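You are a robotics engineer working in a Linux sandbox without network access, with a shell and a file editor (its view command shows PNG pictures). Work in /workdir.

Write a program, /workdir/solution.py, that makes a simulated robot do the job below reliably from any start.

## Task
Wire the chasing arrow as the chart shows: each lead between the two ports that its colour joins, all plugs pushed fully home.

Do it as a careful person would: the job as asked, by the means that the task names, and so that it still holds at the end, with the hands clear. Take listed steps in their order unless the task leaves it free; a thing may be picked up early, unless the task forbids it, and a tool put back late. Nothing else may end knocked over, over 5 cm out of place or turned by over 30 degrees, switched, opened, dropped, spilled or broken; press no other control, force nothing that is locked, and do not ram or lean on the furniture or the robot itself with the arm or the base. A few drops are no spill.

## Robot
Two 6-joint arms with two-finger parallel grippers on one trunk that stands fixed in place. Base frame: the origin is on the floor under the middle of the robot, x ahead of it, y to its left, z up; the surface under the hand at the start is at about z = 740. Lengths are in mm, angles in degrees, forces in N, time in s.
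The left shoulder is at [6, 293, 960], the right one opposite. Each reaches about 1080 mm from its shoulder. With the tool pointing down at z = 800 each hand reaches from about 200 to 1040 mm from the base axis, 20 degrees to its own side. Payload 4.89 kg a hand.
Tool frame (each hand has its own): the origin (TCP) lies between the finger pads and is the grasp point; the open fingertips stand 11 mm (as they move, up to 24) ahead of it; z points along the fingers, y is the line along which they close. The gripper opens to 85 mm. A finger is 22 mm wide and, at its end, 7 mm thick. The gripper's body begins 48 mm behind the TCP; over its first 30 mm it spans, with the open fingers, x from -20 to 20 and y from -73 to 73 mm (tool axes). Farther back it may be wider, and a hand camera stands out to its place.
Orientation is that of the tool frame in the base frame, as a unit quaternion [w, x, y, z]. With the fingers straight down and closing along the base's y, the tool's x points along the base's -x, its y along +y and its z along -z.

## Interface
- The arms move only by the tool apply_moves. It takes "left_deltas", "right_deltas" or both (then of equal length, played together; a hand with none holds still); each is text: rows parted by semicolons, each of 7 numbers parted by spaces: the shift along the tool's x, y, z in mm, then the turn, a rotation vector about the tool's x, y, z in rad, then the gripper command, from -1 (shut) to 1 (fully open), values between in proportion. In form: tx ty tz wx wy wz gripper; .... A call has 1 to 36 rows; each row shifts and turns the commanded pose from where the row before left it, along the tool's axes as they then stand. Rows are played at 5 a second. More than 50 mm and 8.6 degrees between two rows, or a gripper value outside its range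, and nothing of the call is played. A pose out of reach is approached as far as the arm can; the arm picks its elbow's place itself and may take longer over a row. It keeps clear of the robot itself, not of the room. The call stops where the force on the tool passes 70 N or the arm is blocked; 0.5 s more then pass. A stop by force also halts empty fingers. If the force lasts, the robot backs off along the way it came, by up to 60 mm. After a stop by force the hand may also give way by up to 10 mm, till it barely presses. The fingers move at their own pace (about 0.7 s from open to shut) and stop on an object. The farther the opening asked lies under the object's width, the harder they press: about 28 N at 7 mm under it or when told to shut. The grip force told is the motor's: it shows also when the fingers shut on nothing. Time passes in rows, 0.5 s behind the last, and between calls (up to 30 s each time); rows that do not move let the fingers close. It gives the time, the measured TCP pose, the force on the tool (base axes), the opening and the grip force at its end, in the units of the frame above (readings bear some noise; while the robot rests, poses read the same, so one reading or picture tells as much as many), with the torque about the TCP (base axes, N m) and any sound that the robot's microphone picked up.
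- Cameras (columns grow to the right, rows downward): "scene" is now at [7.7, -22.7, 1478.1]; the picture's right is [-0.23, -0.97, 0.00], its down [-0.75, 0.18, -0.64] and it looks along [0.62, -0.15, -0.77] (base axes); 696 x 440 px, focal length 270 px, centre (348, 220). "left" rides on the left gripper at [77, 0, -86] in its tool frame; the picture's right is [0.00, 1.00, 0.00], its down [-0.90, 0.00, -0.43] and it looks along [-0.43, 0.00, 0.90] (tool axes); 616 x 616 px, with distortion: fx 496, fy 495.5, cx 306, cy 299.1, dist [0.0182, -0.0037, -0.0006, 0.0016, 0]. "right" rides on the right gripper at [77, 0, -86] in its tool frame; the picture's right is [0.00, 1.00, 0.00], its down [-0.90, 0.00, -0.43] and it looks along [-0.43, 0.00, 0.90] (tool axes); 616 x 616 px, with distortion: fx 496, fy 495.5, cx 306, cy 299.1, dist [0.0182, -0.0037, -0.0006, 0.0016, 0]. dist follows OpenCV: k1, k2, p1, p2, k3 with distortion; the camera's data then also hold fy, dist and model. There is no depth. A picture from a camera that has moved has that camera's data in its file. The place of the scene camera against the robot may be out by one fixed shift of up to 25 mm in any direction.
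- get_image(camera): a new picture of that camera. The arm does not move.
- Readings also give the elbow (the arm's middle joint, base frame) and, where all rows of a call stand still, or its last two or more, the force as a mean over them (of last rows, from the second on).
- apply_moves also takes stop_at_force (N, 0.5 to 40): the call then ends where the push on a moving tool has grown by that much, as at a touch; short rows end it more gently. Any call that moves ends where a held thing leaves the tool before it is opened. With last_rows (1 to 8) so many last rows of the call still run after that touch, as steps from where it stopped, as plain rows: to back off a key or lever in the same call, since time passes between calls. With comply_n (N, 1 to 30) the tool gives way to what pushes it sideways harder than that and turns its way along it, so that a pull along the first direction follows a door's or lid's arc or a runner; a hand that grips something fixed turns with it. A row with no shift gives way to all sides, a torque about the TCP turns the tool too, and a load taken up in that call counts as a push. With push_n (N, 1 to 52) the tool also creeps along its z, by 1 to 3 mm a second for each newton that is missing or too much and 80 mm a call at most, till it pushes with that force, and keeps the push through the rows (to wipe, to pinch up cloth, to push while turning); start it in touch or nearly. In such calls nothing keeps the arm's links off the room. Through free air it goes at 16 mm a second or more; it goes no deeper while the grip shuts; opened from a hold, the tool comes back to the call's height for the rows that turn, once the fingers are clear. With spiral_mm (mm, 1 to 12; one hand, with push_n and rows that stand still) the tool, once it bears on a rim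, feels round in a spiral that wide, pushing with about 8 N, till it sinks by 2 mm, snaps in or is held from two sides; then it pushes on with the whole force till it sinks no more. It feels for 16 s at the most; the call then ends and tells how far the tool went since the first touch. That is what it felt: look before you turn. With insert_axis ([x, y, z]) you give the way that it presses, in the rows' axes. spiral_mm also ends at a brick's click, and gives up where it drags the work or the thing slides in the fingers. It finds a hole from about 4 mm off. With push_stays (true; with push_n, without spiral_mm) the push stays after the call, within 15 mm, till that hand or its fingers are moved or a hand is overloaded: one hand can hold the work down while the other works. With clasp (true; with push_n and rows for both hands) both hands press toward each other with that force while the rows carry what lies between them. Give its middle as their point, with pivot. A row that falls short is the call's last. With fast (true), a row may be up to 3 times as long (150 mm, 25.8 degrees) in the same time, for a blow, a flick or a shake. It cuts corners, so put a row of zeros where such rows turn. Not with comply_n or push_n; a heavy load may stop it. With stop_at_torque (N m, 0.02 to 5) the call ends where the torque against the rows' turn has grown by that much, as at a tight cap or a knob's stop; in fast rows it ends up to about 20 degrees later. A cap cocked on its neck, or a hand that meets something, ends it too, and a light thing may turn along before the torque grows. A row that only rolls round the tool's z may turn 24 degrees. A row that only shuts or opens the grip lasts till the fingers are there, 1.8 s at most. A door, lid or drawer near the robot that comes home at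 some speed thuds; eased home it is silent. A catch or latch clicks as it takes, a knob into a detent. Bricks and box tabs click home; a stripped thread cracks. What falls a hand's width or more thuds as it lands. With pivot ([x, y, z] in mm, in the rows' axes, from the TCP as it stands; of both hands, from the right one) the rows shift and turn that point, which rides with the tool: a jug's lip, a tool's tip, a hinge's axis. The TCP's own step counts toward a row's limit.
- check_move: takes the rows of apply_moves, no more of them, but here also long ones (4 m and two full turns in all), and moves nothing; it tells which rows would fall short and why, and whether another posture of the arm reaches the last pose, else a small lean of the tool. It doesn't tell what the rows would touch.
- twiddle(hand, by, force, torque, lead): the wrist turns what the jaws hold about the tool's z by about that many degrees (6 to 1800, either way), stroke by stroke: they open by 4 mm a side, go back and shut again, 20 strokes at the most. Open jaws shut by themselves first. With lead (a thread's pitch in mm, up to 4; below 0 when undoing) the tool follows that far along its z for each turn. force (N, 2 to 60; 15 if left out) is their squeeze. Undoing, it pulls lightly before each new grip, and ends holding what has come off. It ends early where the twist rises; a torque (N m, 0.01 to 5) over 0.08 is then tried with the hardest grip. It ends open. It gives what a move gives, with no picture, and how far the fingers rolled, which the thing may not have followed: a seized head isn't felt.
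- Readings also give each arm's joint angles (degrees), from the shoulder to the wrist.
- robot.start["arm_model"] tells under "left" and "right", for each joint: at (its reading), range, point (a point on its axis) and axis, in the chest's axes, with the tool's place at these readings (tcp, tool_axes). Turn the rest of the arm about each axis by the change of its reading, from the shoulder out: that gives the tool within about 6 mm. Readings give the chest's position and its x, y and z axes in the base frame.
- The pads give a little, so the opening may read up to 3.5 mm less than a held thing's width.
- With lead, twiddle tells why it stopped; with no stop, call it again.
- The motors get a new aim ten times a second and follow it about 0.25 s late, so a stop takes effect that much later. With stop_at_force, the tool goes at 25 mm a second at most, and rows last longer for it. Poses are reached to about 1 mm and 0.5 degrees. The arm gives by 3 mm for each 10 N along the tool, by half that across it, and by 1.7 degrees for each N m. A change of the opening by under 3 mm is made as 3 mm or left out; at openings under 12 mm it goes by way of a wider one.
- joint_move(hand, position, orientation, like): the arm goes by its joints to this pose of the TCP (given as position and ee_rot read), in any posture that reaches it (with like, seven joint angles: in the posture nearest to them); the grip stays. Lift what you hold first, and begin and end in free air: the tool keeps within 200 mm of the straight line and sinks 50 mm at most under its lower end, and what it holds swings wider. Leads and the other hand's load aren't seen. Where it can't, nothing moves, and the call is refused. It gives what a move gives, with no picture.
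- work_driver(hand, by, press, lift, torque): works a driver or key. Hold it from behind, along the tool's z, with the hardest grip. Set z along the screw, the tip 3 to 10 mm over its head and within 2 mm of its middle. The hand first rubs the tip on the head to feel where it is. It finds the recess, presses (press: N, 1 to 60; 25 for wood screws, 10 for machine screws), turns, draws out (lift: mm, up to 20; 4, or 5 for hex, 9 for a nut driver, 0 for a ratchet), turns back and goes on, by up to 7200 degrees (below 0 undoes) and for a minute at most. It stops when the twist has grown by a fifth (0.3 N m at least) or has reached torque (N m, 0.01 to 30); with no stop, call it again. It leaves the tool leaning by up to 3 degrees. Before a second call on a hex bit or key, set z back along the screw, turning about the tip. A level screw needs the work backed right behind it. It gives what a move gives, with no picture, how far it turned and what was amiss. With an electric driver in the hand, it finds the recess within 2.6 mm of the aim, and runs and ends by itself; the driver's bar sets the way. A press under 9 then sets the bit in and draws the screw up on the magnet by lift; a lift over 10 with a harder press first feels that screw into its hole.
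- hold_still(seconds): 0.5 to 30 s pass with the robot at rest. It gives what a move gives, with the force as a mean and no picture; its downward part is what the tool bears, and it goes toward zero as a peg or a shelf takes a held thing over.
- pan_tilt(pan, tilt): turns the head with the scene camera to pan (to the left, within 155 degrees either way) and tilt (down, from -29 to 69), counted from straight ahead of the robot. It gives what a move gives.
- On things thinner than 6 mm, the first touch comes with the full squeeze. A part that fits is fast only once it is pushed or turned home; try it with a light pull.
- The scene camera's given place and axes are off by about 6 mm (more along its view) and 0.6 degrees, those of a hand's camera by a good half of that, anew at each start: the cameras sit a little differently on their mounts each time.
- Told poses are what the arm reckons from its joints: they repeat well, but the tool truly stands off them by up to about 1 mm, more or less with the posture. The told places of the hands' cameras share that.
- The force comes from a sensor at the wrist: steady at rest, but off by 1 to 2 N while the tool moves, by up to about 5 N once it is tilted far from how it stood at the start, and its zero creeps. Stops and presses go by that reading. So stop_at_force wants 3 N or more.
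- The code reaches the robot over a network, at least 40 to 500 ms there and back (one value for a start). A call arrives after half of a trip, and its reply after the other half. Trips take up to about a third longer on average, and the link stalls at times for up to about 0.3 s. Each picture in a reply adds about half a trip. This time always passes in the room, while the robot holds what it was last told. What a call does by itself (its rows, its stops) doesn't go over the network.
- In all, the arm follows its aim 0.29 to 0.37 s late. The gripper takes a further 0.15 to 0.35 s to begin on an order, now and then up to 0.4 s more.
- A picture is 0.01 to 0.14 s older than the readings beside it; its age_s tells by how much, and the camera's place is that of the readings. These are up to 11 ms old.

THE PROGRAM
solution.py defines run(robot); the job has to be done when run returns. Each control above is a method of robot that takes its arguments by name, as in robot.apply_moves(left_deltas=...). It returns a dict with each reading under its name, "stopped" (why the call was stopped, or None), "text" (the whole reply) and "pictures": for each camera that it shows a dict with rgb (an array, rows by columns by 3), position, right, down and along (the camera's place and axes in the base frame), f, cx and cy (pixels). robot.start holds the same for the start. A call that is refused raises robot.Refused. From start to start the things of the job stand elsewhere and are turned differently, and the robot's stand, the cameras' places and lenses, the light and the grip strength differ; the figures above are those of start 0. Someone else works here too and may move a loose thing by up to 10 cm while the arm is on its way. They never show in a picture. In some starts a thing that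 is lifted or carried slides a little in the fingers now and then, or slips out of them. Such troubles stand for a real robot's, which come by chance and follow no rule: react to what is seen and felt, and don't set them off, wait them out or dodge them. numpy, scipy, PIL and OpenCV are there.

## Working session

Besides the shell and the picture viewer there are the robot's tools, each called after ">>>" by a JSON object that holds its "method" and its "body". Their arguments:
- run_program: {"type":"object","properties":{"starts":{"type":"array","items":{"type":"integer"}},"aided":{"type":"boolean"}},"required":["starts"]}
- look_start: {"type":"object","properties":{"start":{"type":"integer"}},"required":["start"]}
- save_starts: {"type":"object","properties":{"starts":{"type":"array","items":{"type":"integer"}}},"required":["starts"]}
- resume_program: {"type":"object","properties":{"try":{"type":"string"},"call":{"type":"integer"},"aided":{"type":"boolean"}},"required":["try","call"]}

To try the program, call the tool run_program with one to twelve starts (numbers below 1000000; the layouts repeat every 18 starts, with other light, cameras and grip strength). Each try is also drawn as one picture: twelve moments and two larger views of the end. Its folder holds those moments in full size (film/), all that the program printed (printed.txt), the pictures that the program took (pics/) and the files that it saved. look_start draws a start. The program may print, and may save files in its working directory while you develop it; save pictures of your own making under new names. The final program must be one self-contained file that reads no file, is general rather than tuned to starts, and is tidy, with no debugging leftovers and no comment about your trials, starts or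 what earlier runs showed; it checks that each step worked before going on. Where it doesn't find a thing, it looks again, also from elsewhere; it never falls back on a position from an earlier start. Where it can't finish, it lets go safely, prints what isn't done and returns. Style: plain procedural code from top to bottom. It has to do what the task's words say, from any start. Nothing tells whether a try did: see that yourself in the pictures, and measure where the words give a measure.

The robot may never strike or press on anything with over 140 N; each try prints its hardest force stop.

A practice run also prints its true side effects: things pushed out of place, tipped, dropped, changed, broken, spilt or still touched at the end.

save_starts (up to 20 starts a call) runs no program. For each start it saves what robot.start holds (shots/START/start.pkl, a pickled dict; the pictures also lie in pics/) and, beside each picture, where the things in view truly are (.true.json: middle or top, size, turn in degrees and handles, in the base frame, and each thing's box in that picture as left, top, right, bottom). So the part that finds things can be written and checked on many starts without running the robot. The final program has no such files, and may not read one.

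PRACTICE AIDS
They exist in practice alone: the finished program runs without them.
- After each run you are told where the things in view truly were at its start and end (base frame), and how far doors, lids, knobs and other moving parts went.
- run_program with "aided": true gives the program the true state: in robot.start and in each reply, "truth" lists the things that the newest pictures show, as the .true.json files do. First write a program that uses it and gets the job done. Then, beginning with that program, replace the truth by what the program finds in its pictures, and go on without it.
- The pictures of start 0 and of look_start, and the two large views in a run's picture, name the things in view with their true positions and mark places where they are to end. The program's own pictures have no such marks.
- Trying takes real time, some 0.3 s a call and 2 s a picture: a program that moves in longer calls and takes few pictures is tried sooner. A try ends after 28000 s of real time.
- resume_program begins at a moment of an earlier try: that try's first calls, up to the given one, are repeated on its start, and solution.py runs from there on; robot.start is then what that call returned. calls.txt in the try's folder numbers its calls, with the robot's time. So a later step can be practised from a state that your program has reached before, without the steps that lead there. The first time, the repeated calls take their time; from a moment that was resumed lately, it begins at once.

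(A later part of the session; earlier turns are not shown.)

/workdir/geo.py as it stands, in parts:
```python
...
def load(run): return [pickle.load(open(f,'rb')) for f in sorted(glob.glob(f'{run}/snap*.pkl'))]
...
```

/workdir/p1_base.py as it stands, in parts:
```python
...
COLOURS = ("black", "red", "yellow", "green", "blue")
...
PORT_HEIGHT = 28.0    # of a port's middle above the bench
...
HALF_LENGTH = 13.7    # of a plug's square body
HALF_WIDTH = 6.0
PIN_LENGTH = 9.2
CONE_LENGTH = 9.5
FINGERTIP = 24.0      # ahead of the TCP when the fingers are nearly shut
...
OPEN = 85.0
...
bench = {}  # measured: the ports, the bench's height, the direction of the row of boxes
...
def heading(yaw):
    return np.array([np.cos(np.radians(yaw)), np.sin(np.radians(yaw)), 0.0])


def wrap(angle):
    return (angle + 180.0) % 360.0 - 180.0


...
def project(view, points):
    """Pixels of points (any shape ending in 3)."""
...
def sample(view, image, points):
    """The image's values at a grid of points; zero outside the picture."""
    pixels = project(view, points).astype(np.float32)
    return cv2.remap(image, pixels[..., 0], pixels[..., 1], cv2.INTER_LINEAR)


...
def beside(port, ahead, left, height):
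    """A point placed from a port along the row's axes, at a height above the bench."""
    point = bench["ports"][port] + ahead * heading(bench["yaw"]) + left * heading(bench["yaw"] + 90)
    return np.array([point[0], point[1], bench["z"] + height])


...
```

View /workdir/v/a.png

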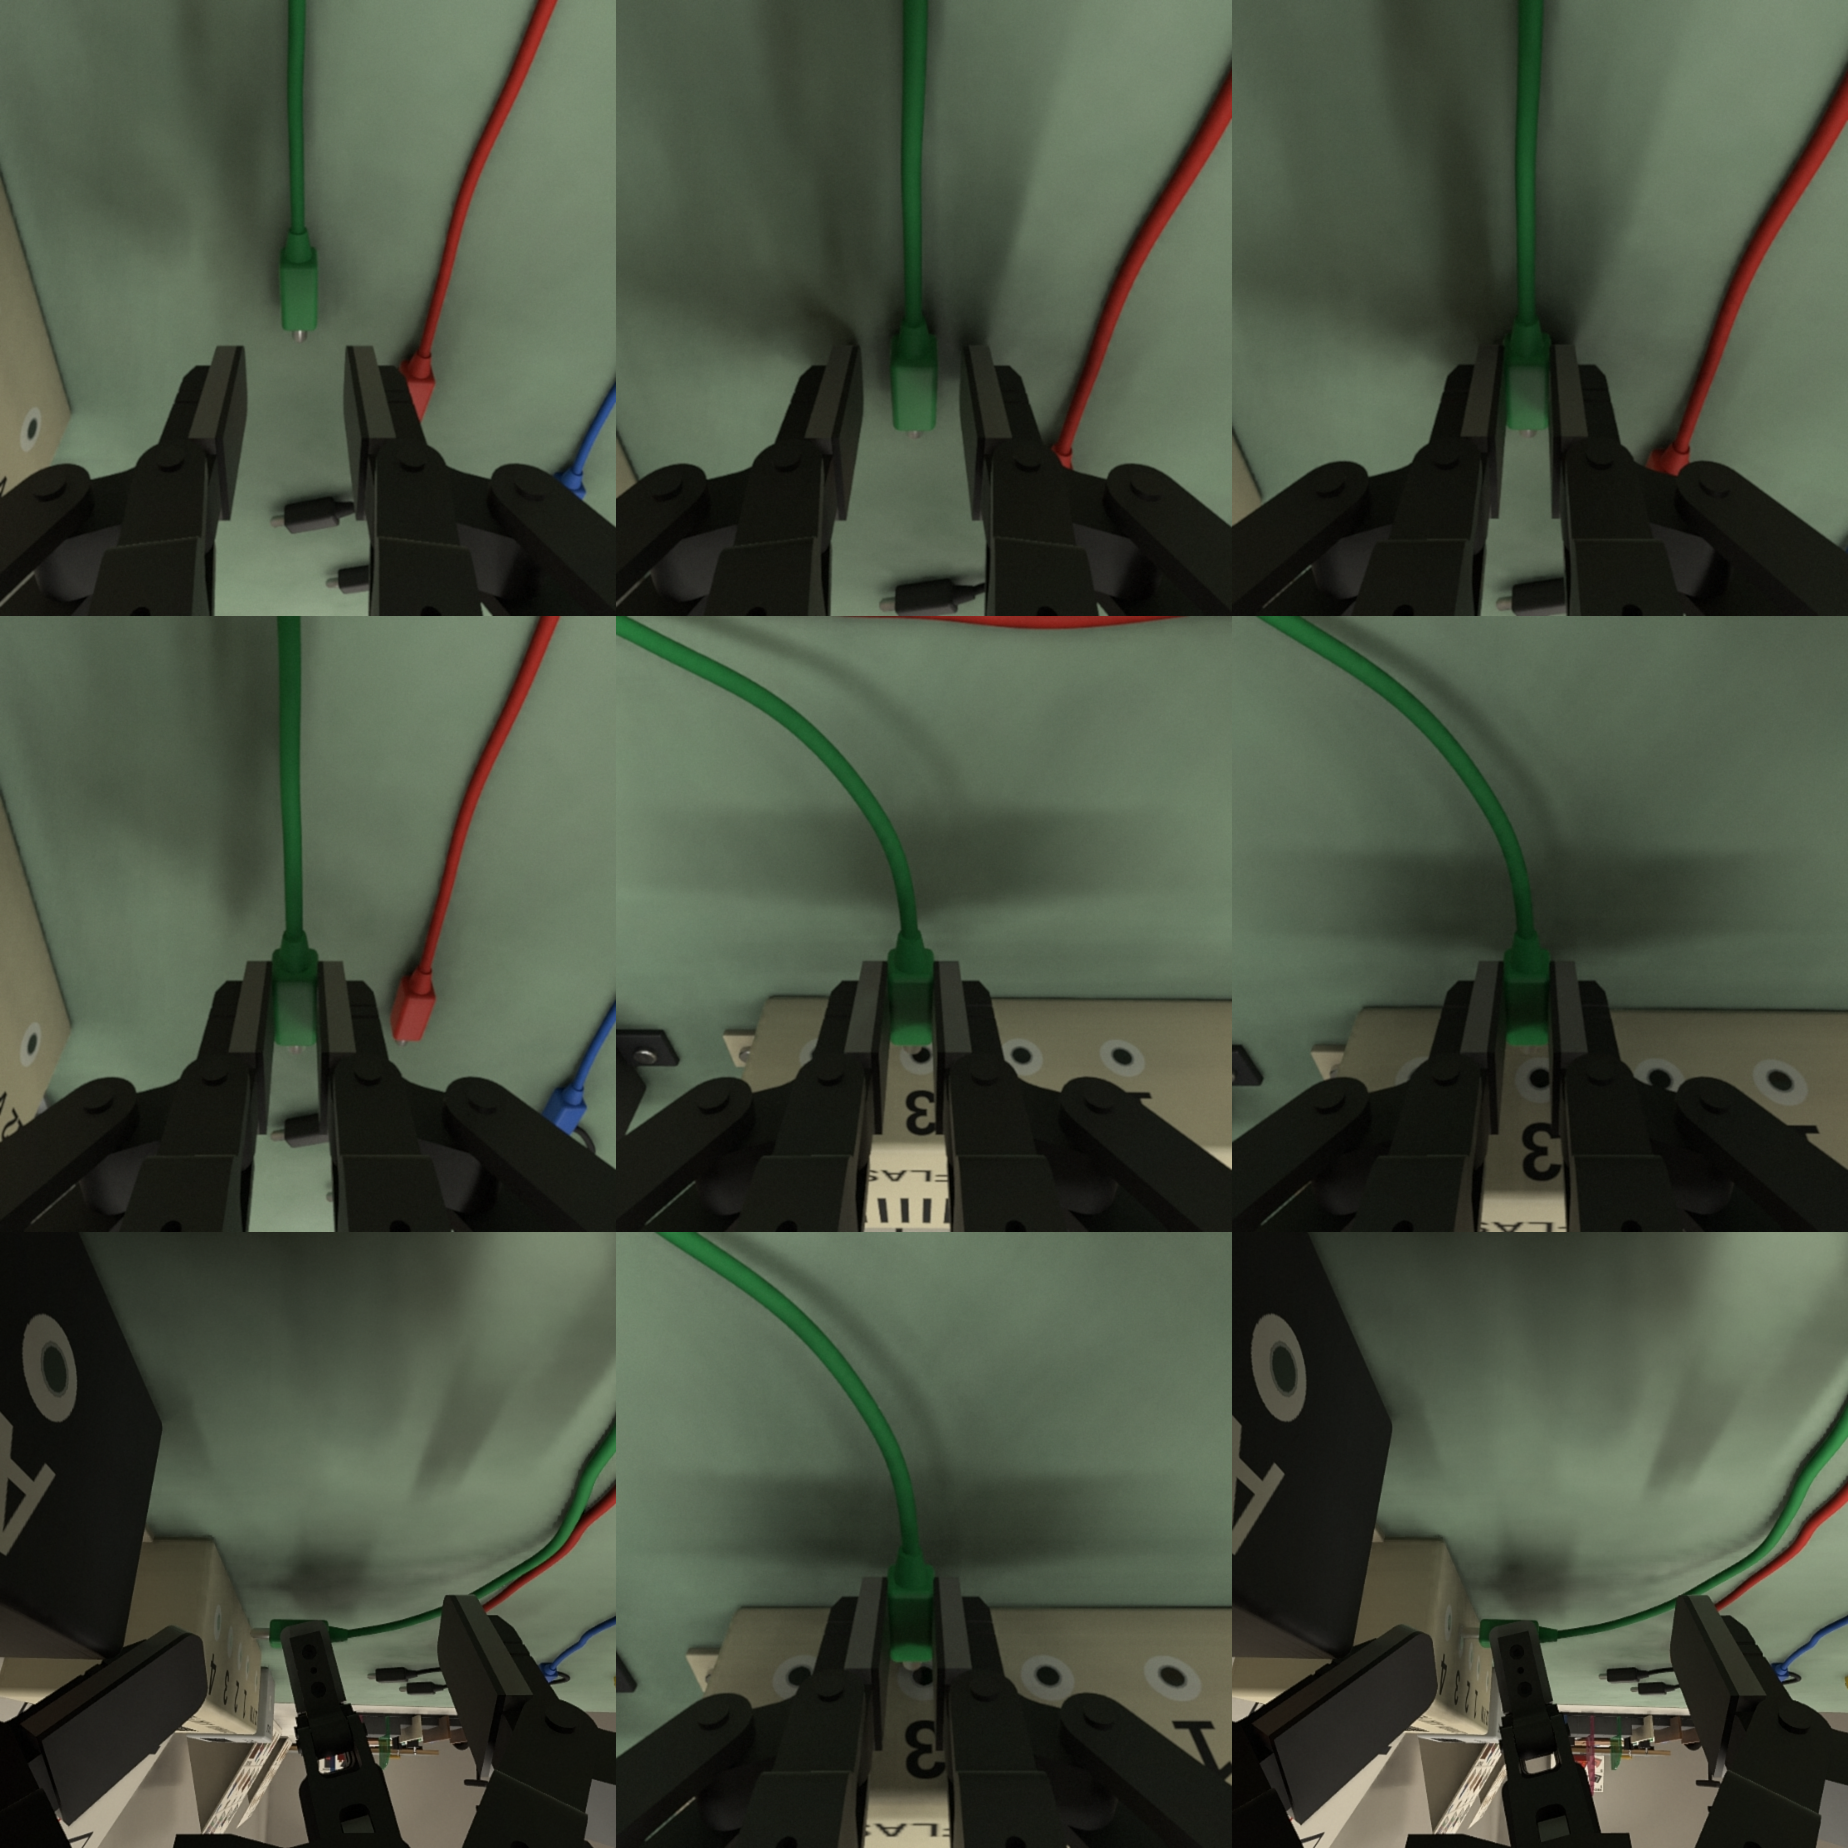

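```bash
cd /workdir && ls runs/011_start9/pics | head -60 | tr '\n' ' ' && python3 -c "
import cv2,glob,numpy as np,pickle
a=cv2.resize(cv2.imread('shots/9/pics/000_scene.png'),None,fx=1.77,fy=1.77,interpolation=cv2.INTER_CUBIC)[:,:1232]
ims=[pickle.load(open(f,'rb'))['view']['rgb'][:,:,::-1] for f in sorted(glob.glob('runs/011_start9/v_*.pkl'))]
b=np.hstack(ims)
a=np.pad(a,((0,0),(0,1232-a.shape[1]),(0,0)))
cv2.imwrite('v/a.png',np.vstack([a,b]))
fs=sorted(glob.glob('runs/011_start9/pics/*_left.png'))
cv2.imwrite('v/b.png',cv2.resize(cv2.imread(fs[-2])[::-1,::-1],None,fx=2,fy=2,interpolation=cv2.INTER_CUBIC))
"
```

```text
000_left.json 000_left.png 000_right.json 000_right.png 000_scene.json 000_scene.png 004_left.json 004_left.png 008_right.json 008_right.png 012_right.json 012_right.png 014_right.json 014_right.png 017_right.json 017_right.png 019_right.json 019_right.png 022_right.json 022_right.png 024_right.json 024_right.png 026_right.json 026_right.png 030_left.json 030_left.png 033_left.json 033_left.png 035_left.json 035_left.png 037_left.json 037_left.png 040_left.json 040_left.png 042_left.json 042_left.png 044_left.json 044_left.png 047_left.json 047_left.png 049_left.json 049_left.png 050_right.json 050_right.png 
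```

View /workdir/v/a.png

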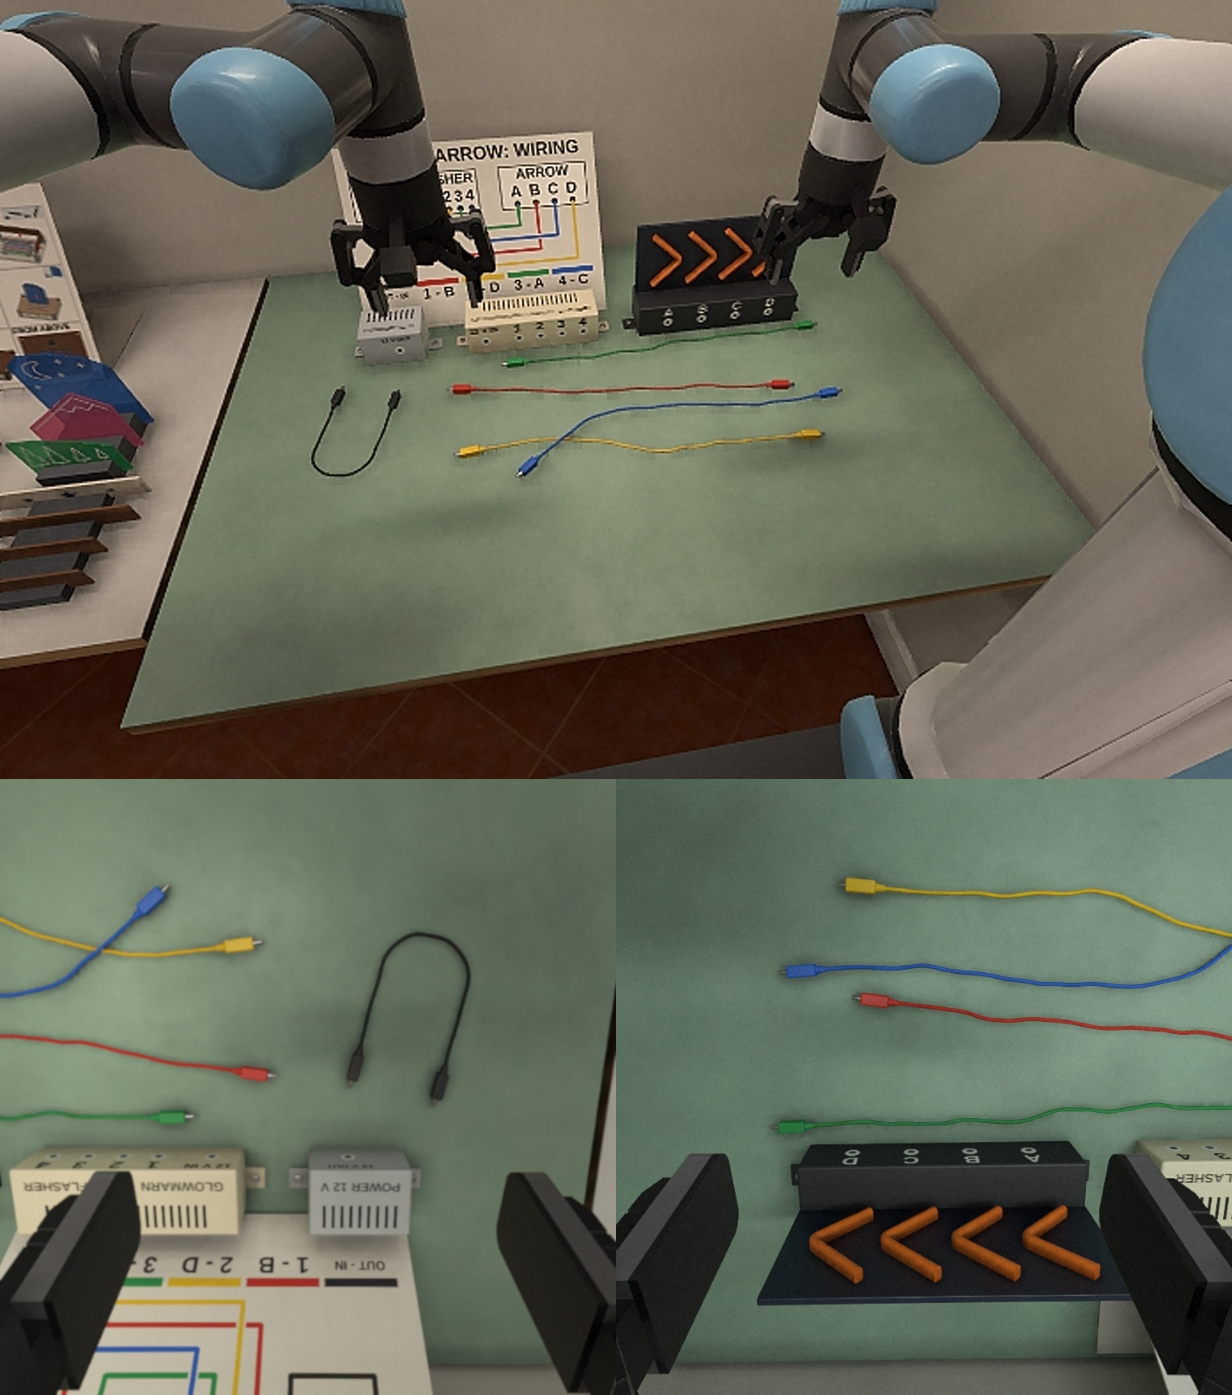

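View /workdir/v/b.png

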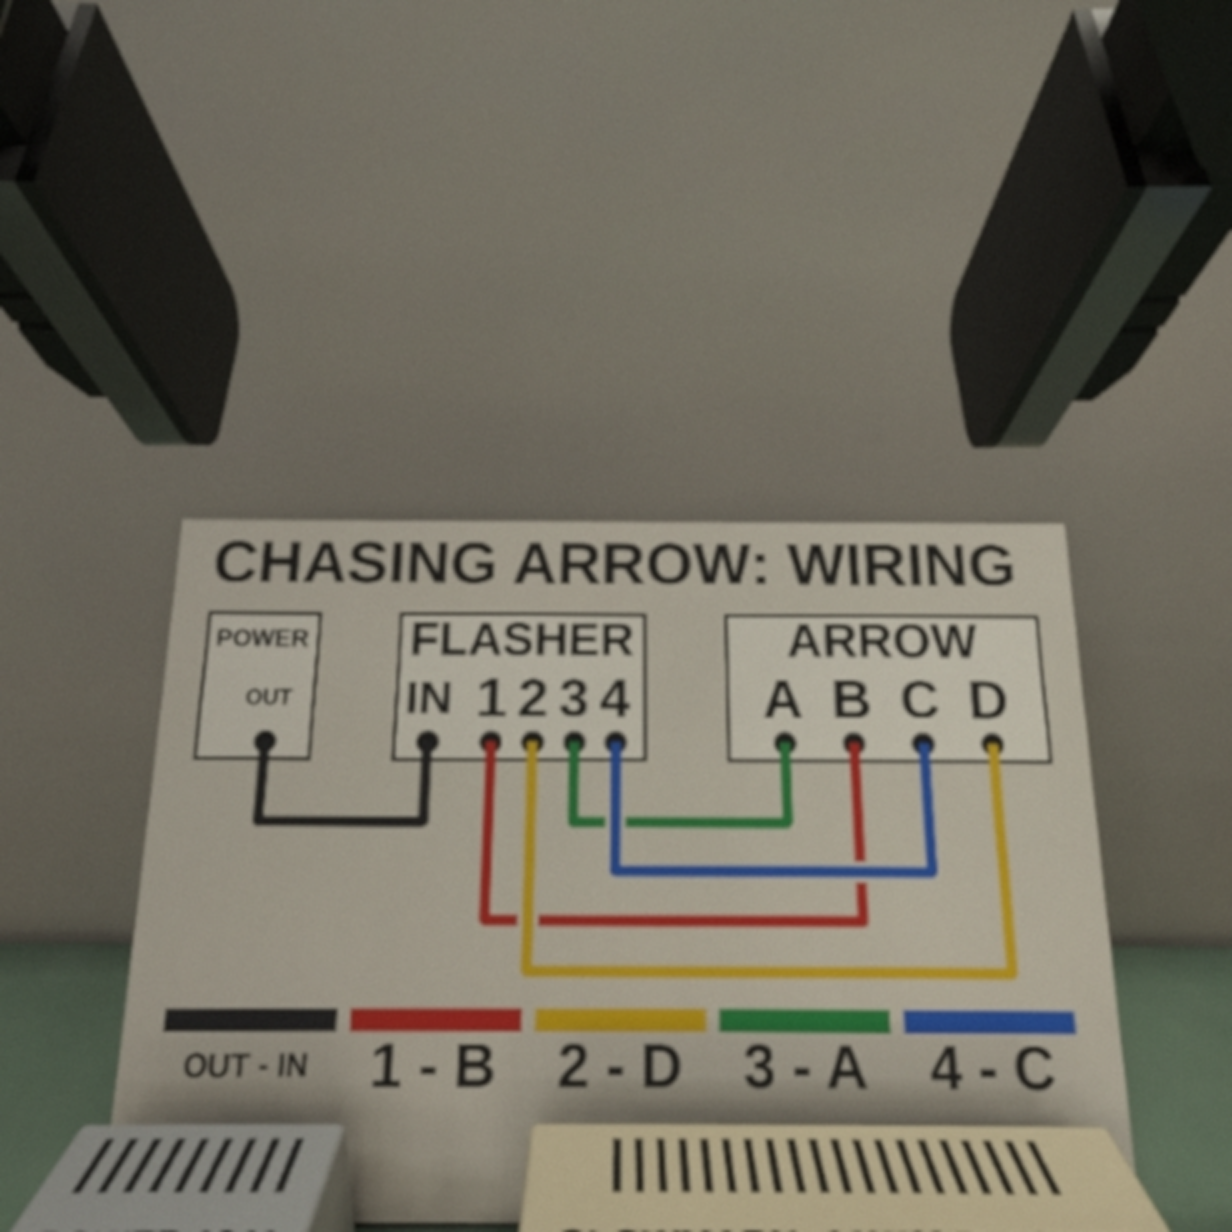

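```bash
cd /workdir && cat > p2_see.py <<'EOF'


# ---------------------------------------------------------------- leads and plugs

TINTS = {"black": (0.14, 0.13), "red": (1.0, 0.05), "yellow": (0.31, -0.84), "green": (-0.52, -0.33),
         "blue": (-0.27, 0.66)}  # log(red / green) and log(blue / green), less those of the bench
# What stands fixed, placed from a port: near and far side, right and left end, height.
FIXTURES = (("OUT", 0, 70, -40, 60, 60), ("IN", 0, 70, -190, 30, 60), ("A", 0, 70, -230, 50, 60),
            ("OUT", 25, 45, -62, 82, 5), ("IN", 25, 45, -212, 52, 5), ("A", 25, 45, -252, 72, 5),
            ("A", 34, 70, -230, 50, 192), ("IN", 80, 250, -210, 210, 265))
MAP_AHEAD = np.arange(-470.0, 76.0)   # the bench's map in steps of 1 mm, from the IN port
MAP_LEFT = np.arange(-770.0, 351.0)

seated = {}  # port: colour of the plug in it


def from_port(port, points):
    """How far points lie ahead and to the left of a port."""
    offset = np.asarray(points, float) - bench["ports"][port]
    return offset @ heading(bench["yaw"]), offset @ heading(bench["yaw"] + 90)


def fixed_height(points, margin):
    """The height of the boxes, the sign, the chart and the seated plugs at these points."""
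    plugs = [(port, -2 * HALF_LENGTH - CONE_LENGTH, 0, -HALF_WIDTH, HALF_WIDTH, PORT_HEIGHT + HALF_WIDTH)
             for port in seated]
    height = np.zeros(np.shape(points)[:-1])
    for port, near, far, right_end, left_end, top in list(FIXTURES) + plugs:
        ahead, left = from_port(port, points)
        inside = (ahead > near - margin) & (ahead < far + margin) & (left > right_end - margin) & (left < left_end + margin)
        height = np.maximum(height, inside * top)
    return height


def colour_shares(view):
    """For each colour, how much each pixel looks like it, from 0 to 1."""
    if "shares" not in view:
        image = cv2.GaussianBlur(view["rgb"].astype(np.float32), (0, 0), 0.8) + 8
        tint = np.log(image[..., [0, 2]] / image[..., [1]])
        tint -= np.median(tint[:330].reshape(-1, 2), axis=0)
        light = image.mean(2)
        size = int(np.clip(16000 / (view["at"][2] - bench["z"]), 25, 121))
        around = cv2.morphologyEx(cv2.blur(light, (5, 5)), cv2.MORPH_CLOSE, np.ones((size, size), np.uint8))
        shares = {}
        for colour, (a, b) in TINTS.items():
            strength = np.hypot(a, b)
            share = (tint[..., 0] * a + tint[..., 1] * b) / strength ** 2
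            off = np.abs(tint[..., 0] * b - tint[..., 1] * a) / strength
            share = share * (off < 0.06 + 0.35 * strength * share)
            if colour == "black":
                share = np.minimum(share * (share < 2), np.log(around / light) / 0.5)
            shares[colour] = np.clip((share - 0.25) / 0.3, 0, 1).astype(np.float32)
        coloured = np.max([shares[colour] for colour in COLOURS if colour != "black"], axis=0)
        shares["black"] *= 1 - cv2.dilate(coloured, np.ones((3, 3), np.uint8))
        view["shares"] = shares
    return view["shares"]


def in_sight(view, points):
    """Which points are in the picture and not behind the fingers."""
    tcp, axes = view["tool"]
    eye, rays = (view["at"] - tcp) @ axes, (points - view["at"]) @ axes
    inward = np.maximum(-rays[..., 0], 1e-6)
    tip = FINGERTIP - 13 * (view["gap"] / OPEN) ** 2
    behind = eye[2] + rays[..., 2] * (eye[0] - 14) / inward < tip + 2
    between = np.abs(eye[1] + rays[..., 1] * (eye[0] + 14) / inward) < view["gap"] / 2 - 3
    pixels = project(view, points)
    return (between | ~behind) & (pixels > 1).all(-1) & (pixels < 614).all(-1)


def plug_outline(points, eye, centre, yaw):
    """How far points level with a plug's middle lie outside its outline, cord included, as seen from eye."""
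    along, across = (points - centre) @ heading(yaw), (points - centre) @ heading(yaw + 90)
    slope = (centre - eye) / (eye[2] - centre[2])
    a, b = HALF_WIDTH * slope @ heading(yaw), HALF_WIDTH * slope @ heading(yaw + 90)
    corners = (np.abs(along * b - across * a) - HALF_LENGTH * abs(b) - HALF_WIDTH * abs(a)) / (np.hypot(a, b) + 1e-6)
    body = np.maximum(np.maximum(np.abs(along) - HALF_LENGTH - abs(a), np.abs(across) - HALF_WIDTH - abs(b)), corners)
    radius = np.interp(-along, [HALF_LENGTH, HALF_LENGTH + CONE_LENGTH], [3.8, 2.1]) * np.hypot(1, b / HALF_WIDTH)
    return np.minimum(body, np.maximum(np.abs(across) - radius, along))


def patch_around(centre, yaw, back, front, side, pitch):
    """A level grid of points around a centre, and how far along and across the yaw each lies."""
    along, across = np.meshgrid(np.arange(-back, front + 0.01, pitch), np.arange(-side, side + 0.01, pitch), indexing="ij")
    return centre + along[..., None] * heading(yaw) + across[..., None] * heading(yaw + 90), along, across


def evidence(view, colour, points):
    """The colour's share at the points, and that of the other leads."""
    shares = {name: sample(view, share, points) for name, share in colour_shares(view).items()}
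    return shares.pop(colour), np.max(list(shares.values()), axis=0)


def fit_plug(view, colour, centre, yaw):
    """Fit a plug lying on the bench to the picture, beginning at the given place."""
    for _ in range(2):
        points, along, across = patch_around(centre, yaw, 38, 32, 14, 1.0)
        own, other = evidence(view, colour, points)
        clear = in_sight(view, points) & (fixed_height(points, 2) < 10)
        pin = (along > HALF_LENGTH + 3) & (along < HALF_LENGTH + PIN_LENGTH + 2) & (np.abs(across) < 4)
        weight = clear * (1 - other) * ~pin

        def shape(x):
            return np.clip(0.5 - plug_outline(points, view["at"], centre + [x[0], x[1], 0], yaw + x[2]) / 2, 0, 1)

        x = least_squares(lambda x: (weight * (shape(x) - own)).ravel(), np.zeros(3), diff_step=None,
                          x_scale=(1, 1, 3), max_nfev=12).x
        model = shape(x)
        centre, yaw = centre + [x[0], x[1], 0], wrap(yaw + x[2])
    body = (np.abs(along) < HALF_LENGTH - 3) & (np.abs(across) < HALF_WIDTH - 2)
    match = 1 - (weight * (model - own) ** 2).sum() / max((weight * model).sum(), 1)
    return {"colour": colour, "at": centre, "yaw": yaw, "covered": other[body].mean() > 0.05,
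            "match": match * min(1, (weight * own)[body].mean() / 0.6) * (clear[body].mean() > 0.8),
            "range": np.linalg.norm(centre - view["at"])}


def map_points(height):
    return beside("IN", 0, 0, height) + (MAP_AHEAD[:, None, None] * heading(bench["yaw"])
                                         + MAP_LEFT[None, :, None] * heading(bench["yaw"] + 90))


def plugs_in(view, colours):
    """The loose plugs of these colours that a view shows."""
    points = map_points(HALF_WIDTH)
    free = in_sight(view, points) & (fixed_height(points, 2) < 10)
    plugs = []
    for colour in colours:
        solid = cv2.GaussianBlur(sample(view, colour_shares(view)[colour], points) * free, (0, 0), 4)
        for _ in range(6):
            row, col = np.unravel_index(solid.argmax(), solid.shape)
            if solid[row, col] < 0.62:
                break
            around = patch_around(points[row, col], 0, 20, 20, 20, 2.0)[0]
            own = evidence(view, colour, around)[0]
            yaw = max(range(-180, 180, 15), key=lambda yaw: (
                (own - 0.5) * (plug_outline(around, view["at"], points[row, col], yaw) < 0)).sum())
            plug = max((fit_plug(view, colour, points[row, col], yaw + turn) for turn in (0, 180)),
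                       key=lambda plug: plug["match"])
            cv2.circle(solid, (int(col), int(row)), 12, 0, -1)
            if plug["match"] > 0.6:
                plugs.append(plug)
                solid[np.linalg.norm(points - plug["at"], axis=2) < 18] = 0
    return plugs
EOF
cat > t_find.py <<'EOF'
import sys,glob,pickle,json,time
exec(open('p1_base.py').read()+open('p2_see.py').read())
tiles=[]
for run in sorted(glob.glob('runs/01[01]_start*'),key=lambda r:int(r.split('start')[1])):
    s=int(run.split('start')[1])
    ds=[pickle.load(open(f,'rb')) for f in sorted(glob.glob(run+'/v_*.pkl'))]
    bench.update(ds[0]['bench'])
    truth=[t for t in json.load(open(f'shots/{s}/pics/000_scene.true.json'))['things'] if 'plug' in t['name']]
    t0=time.time(); out=[]
    for d in ds:
        vw=d['view']
        for p in plugs_in(vw,COLOURS):
            t=min([t for t in truth if t['name'].startswith(p['colour'])],key=lambda t:np.linalg.norm(t['centre']-p['at']))
            out.append('%s %s %.0f m%.2f%s'%(p['colour'][:3],(p['at']-t['centre'])[:2].round(1),wrap(p['yaw']-t['yaw']-90),p['match'],'C'*int(p['covered'])))
        if s in (3,6,9):
            sh=colour_shares(vw); im=np.zeros((616,616,3))
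            for c,k in zip(COLOURS,[(255,255,255),(0,0,255),(0,255,255),(0,255,0),(255,0,0)]): im+=sh[c][...,None]*k
            tiles.append(im.clip(0,255).astype(np.uint8))
    print(s,len(out),'%.1fs'%(time.time()-t0),' | '.join(out))
cv2.imwrite('v/a.png',np.vstack([np.hstack(tiles[0::2]),np.hstack(tiles[1::2])]))
EOF
python3 t_find.py
```

```text
0 18 1.6s bla [-2.1 -0.3] 0 m0.91 | bla [-1.9 -0.5] -2 m0.90 | red [-1.9 -1.5] -1 m0.97 | red [-1.9 -2.2] -1 m0.97 | yel [-1.9  0.2] 1 m0.96 | yel [-1.8 -0.8] 1 m0.96 | gre [-1.4 -1.7] -1 m0.98 | gre [-1.5 -1.2] -0 m0.98 | blu [-1.6 -0.4] 0 m0.97 | blu [-1.5 -1. ] 0 m0.97 | red [1.2 0.1] 1 m0.96 | red [1.2 0.9] 1 m0.96 | yel [0.2 0.3] -0 m0.96 | yel [0.1 1.4] -0 m0.96 | gre [1.4 0.8] 1 m0.96 | gre [1.3 1.1] 1 m0.96 | blu [1.1 0.1] 0 m0.95 | blu [1. 1.] 0 m0.95
1 17 1.4s bla [-0.9  0.5] -2 m0.95 | bla [-0.   0.3] 0 m0.94 | red [-0.5  0.2] -2 m0.97 | red [-0.5 -0.2] -2 m0.97 | yel [0.1 0.2] 2 m0.96 | yel [ 0.2 -0.5] 2 m0.96 | gre [ 0.5 -0.7] -1 m0.97 | gre [ 0.4 -0.3] -1 m0.98 | blu [ 0.2 -1.6] 0 m0.97 | blu [ 0.2 -1.6] 0 m0.97 | red [1. 1.] 1 m0.97 | red [1.4 1.6] 1 m0.97 | yel [-0.4  0.6] -1 m0.96 | yel [-0.5  1.6] -1 m0.96 | gre [ 1.7 -3.8] 171 m0.75 | blu [0.5 1.2] 1 m0.92 | blu [0.5 2.6] 1 m0.92
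2 18 1.4s bla [ 0.8 -0.3] -1 m0.93 | bla [ 0.5 -0.3] 1 m0.91 | red [ 1.3 -2.1] -1 m0.97 | red [ 1.4 -2.6] -1 m0.97 | yel [ 0.8 -0.9] 0 m0.97 | yel [ 0.8 -1.3] 0 m0.97 | gre [ 1.3 -1.9] -1 m0.97 | gre [ 1.3 -1.6] -1 m0.97 | blu [ 0.8 -1.9] 1 m0.97 | blu [ 1.  -2.3] 1 m0.96 | red [-0.1  1.1] 1 m0.96 | red [-0.2  2. ] 1 m0.96 | yel [0.5 0.9] -1 m0.96 | yel [1.3 3.7] -1 m0.91 | gre [-0.1  0.9] 1 m0.97 | gre [-0.1  1.3] 1 m0.97 | blu [-0.   0.7] -0 m0.95 | blu [-0.1  1.7] -0 m0.95
3 20 1.7s bla [1.8 1. ] -1 m0.91 | bla [1.  1.4] 2 m0.84 | red [1.3 1.4] -0 m0.93 | red [ 1.2 -0.5] -0 m0.93 | yel [ 1.3 -0.6] 0 m0.97 | yel [ 1.3 -0.9] 0 m0.97 | gre [1.2 0.2] -0 m0.97 | gre [ 1.2 -0.7] -1 m0.96 | blu [ 1.3 -1.4] 1 m0.98 | blu [ 1.2 -1.3] 1 m0.98 | red [-1.3  1.8] 0 m0.97 | red [-1.3  2.4] 0 m0.97 | yel [-1.1  1.1] -0 m0.96 | yel [-1.1  1.9] -1 m0.96 | gre [-1.4  1.9] 1 m0.97 | gre [-1.5  2.3] 1 m0.97 | blu [-1.3  2.3] 0 m0.97 | blu [-1.5 -0.1] -1 m0.97 | blu [-1.4  2.6] 0 m0.97 | blu [-1.4 -0.3] -1 m0.97
4 18 1.4s bla [1.  0.3] 2 m0.81 | bla [1.4 0.1] -1 m0.82 | red [ 1.5 -0.1] -1 m0.96 | red [ 1.5 -1.6] -1 m0.95 | yel [ 0.7 -1.2] 1 m0.97 | yel [ 0.7 -1.5] 1 m0.97 | gre [ 1.4 -1.1] -0 m0.97 | gre [ 1.4 -1.3] -1 m0.97 | blu [ 0.7 -0.6] -0 m0.97 | blu [ 0.7 -1.5] -0 m0.97 | red [0.2 1.2] 1 m0.97 | red [0.2 2.1] 1 m0.98 | yel [-0.5  1.1] -1 m0.97 | yel [-0.5  2. ] -1 m0.97 | gre [-0.5  1.4] 2 m0.97 | gre [-0.4  2.3] 2 m0.97 | blu [0.1 1.1] -0 m0.96 | blu [0.1 2.3] -0 m0.96
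5 18 1.5s bla [1.2 0.7] -2 m0.92 | bla [1.2 0.5] 1 m0.88 | red [1.2 0.1] -1 m0.96 | red [ 1.3 -0.8] -2 m0.96 | yel [0.5 0.6] 0 m0.98 | yel [ 0.5 -0. ] 0 m0.98 | gre [ 0.8 -1.1] -1 m0.97 | gre [ 0.8 -0.9] -1 m0.97 | blu [ 1.  -0.3] -1 m0.96 | blu [ 1.  -0.8] -1 m0.96 | red [ 0.8 -0.3] 1 m0.96 | red [0.6 0.9] 1 m0.97 | yel [0.6 0.1] -1 m0.96 | yel [0.7 1.3] -1 m0.96 | gre [ 0.4 -0.4] 1 m0.97 | gre [0.3 0.1] 1 m0.97 | blu [0.4 0.2] -1 m0.96 | blu [0.5 0.9] -1 m0.96
6 20 1.7s bla [-1.6 -1. ] -1 m0.94 | bla [-2.1 -1. ] 1 m0.87 | red [-1.8 -2.2] -1 m0.97 | red [-1.8 -1.9] -1 m0.97 | yel [-1.5 -1.5] 2 m0.96 | yel [-1.4 -1.9] 2 m0.96 | gre [-1.3 -1.8] -1 m0.98 | gre [-1.3 -1.7] -1 m0.98 | blu [-1.5 -2.1] -1 m0.97 | blu [-1.5 -2.4] -1 m0.97 | red [ 0.1 -0.6] 2 m0.96 | red [ 0.1 -0.1] 2 m0.96 | yel [-0.1 -0.4] -1 m0.94 | yel [-0.5  1. ] -1 m0.95 | gre [0.7 0.2] 1 m0.96 | gre [0.7 0.9] 1 m0.96 | blu [ 0.7 -0.6] -1 m0.96 | blu [0.1 0.1] 0 m0.96 | blu [ 0.8 -1.1] -2 m0.95 | blu [-0.   0.6] 1 m0.96
7 18 1.4s bla [-0.5  0.5] -0 m0.92 | bla [-0.5 -0.3] -3 m0.89 | red [-0.7 -0.2] 0 m0.97 | red [-0.6 -0.8] 0 m0.97 | yel [ 0.1 -0.3] 1 m0.96 | yel [ 0.3 -1. ] 1 m0.96 | gre [-0.2 -0.1] -0 m0.97 | gre [-0.1 -0.6] -0 m0.97 | blu [ 0.1 -0.7] 1 m0.97 | blu [ 0.7 -2.6] 0 m0.93 | red [ 0.9 -0.5] 1 m0.97 | red [0.8 0.3] 1 m0.97 | yel [0.2 0.1] 0 m0.97 | yel [-0.4  1.9] 0 m0.94 | gre [0.6 0.1] 1 m0.97 | gre [0.5 0.6] 2 m0.97 | blu [ 0.  -0.6] -0 m0.97 | blu [-0.3  0.1] -0 m0.97
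8 18 1.4s bla [-0.3  0.4] 2 m0.86 | bla [ 0.2 -0.4] 0 m0.92 | red [ 0.3 -1.7] -1 m0.98 | red [ 0.3 -1.8] -1 m0.98 | yel [-0.3 -1.3] -0 m0.97 | yel [-0.4 -1.6] -0 m0.98 | gre [-0.2 -1. ] -1 m0.97 | gre [-0.1 -1.3] -1 m0.97 | blu [ 0.  -2.4] -0 m0.96 | blu [ 0.  -2.7] -0 m0.96 | red [ 0.  -2.2] 1 m0.96 | red [-0.  -1.3] 1 m0.97 | yel [0.2 0.1] -2 m0.96 | yel [1.  3.6] -2 m0.88 | gre [-0.  -1.9] 1 m0.97 | gre [-0.2 -0.8] 1 m0.96 | blu [ 0.1 -1.4] -0 m0.95 | blu [ 0.3 -0.5] -0 m0.95
9 16 1.4s bla [1.7 2.4] 4 m0.81 | bla [1.1 0.9] 1 m0.84 | red [0.6 0.5] -2 m0.96 | red [ 0.4 -0.5] -2 m0.96 | yel [ 0.1 -0.3] 1 m0.97 | yel [ 0.2 -0.7] 0 m0.97 | gre [ 1.1 -1.5] -1 m0.97 | gre [ 1.  -1.2] -1 m0.97 | blu [ 1.3 -0. ] 0 m0.97 | blu [ 1.5 -0.3] 0 m0.97 | red [1.4 0.2] 1 m0.96 | red [1.5 1.2] 1 m0.97 | yel [ 0.6 -0.2] -0 m0.96 | yel [0.7 0.6] -0 m0.96 | blu [ 1.  -0.3] -0 m0.95 | blu [0.9 1.4] -0 m0.92
10 20 1.6s bla [-0.2 -0.6] -1 m0.94 | bla [-0.3  0.1] 2 m0.91 | red [ 0.7 -0.8] -1 m0.97 | red [ 0.8 -1.2] -1 m0.97 | yel [ 0.4 -1.6] -0 m0.95 | yel [ 0.6 -2.2] -0 m0.95 | gre [-0.1 -1. ] 1 m0.98 | gre [-0.1 -1.2] 1 m0.98 | blu [ 0.2 -2. ] -2 m0.96 | blu [ 0.2 -1.6] -2 m0.97 | red [ 0.4 -0.5] 2 m0.96 | red [0.4 0.4] 2 m0.96 | yel [-0.4 -1. ] -0 m0.95 | yel [-0.4 -0.1] -0 m0.95 | gre [ 0.2 -0.4] 1 m0.97 | gre [0.1 0.1] 1 m0.97 | blu [ 0.1 -1. ] 1 m0.97 | blu [-0.8 -2. ] -1 m0.97 | blu [ 0.1 -0.6] 1 m0.96 | blu [-0.8 -2. ] -1 m0.97
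```

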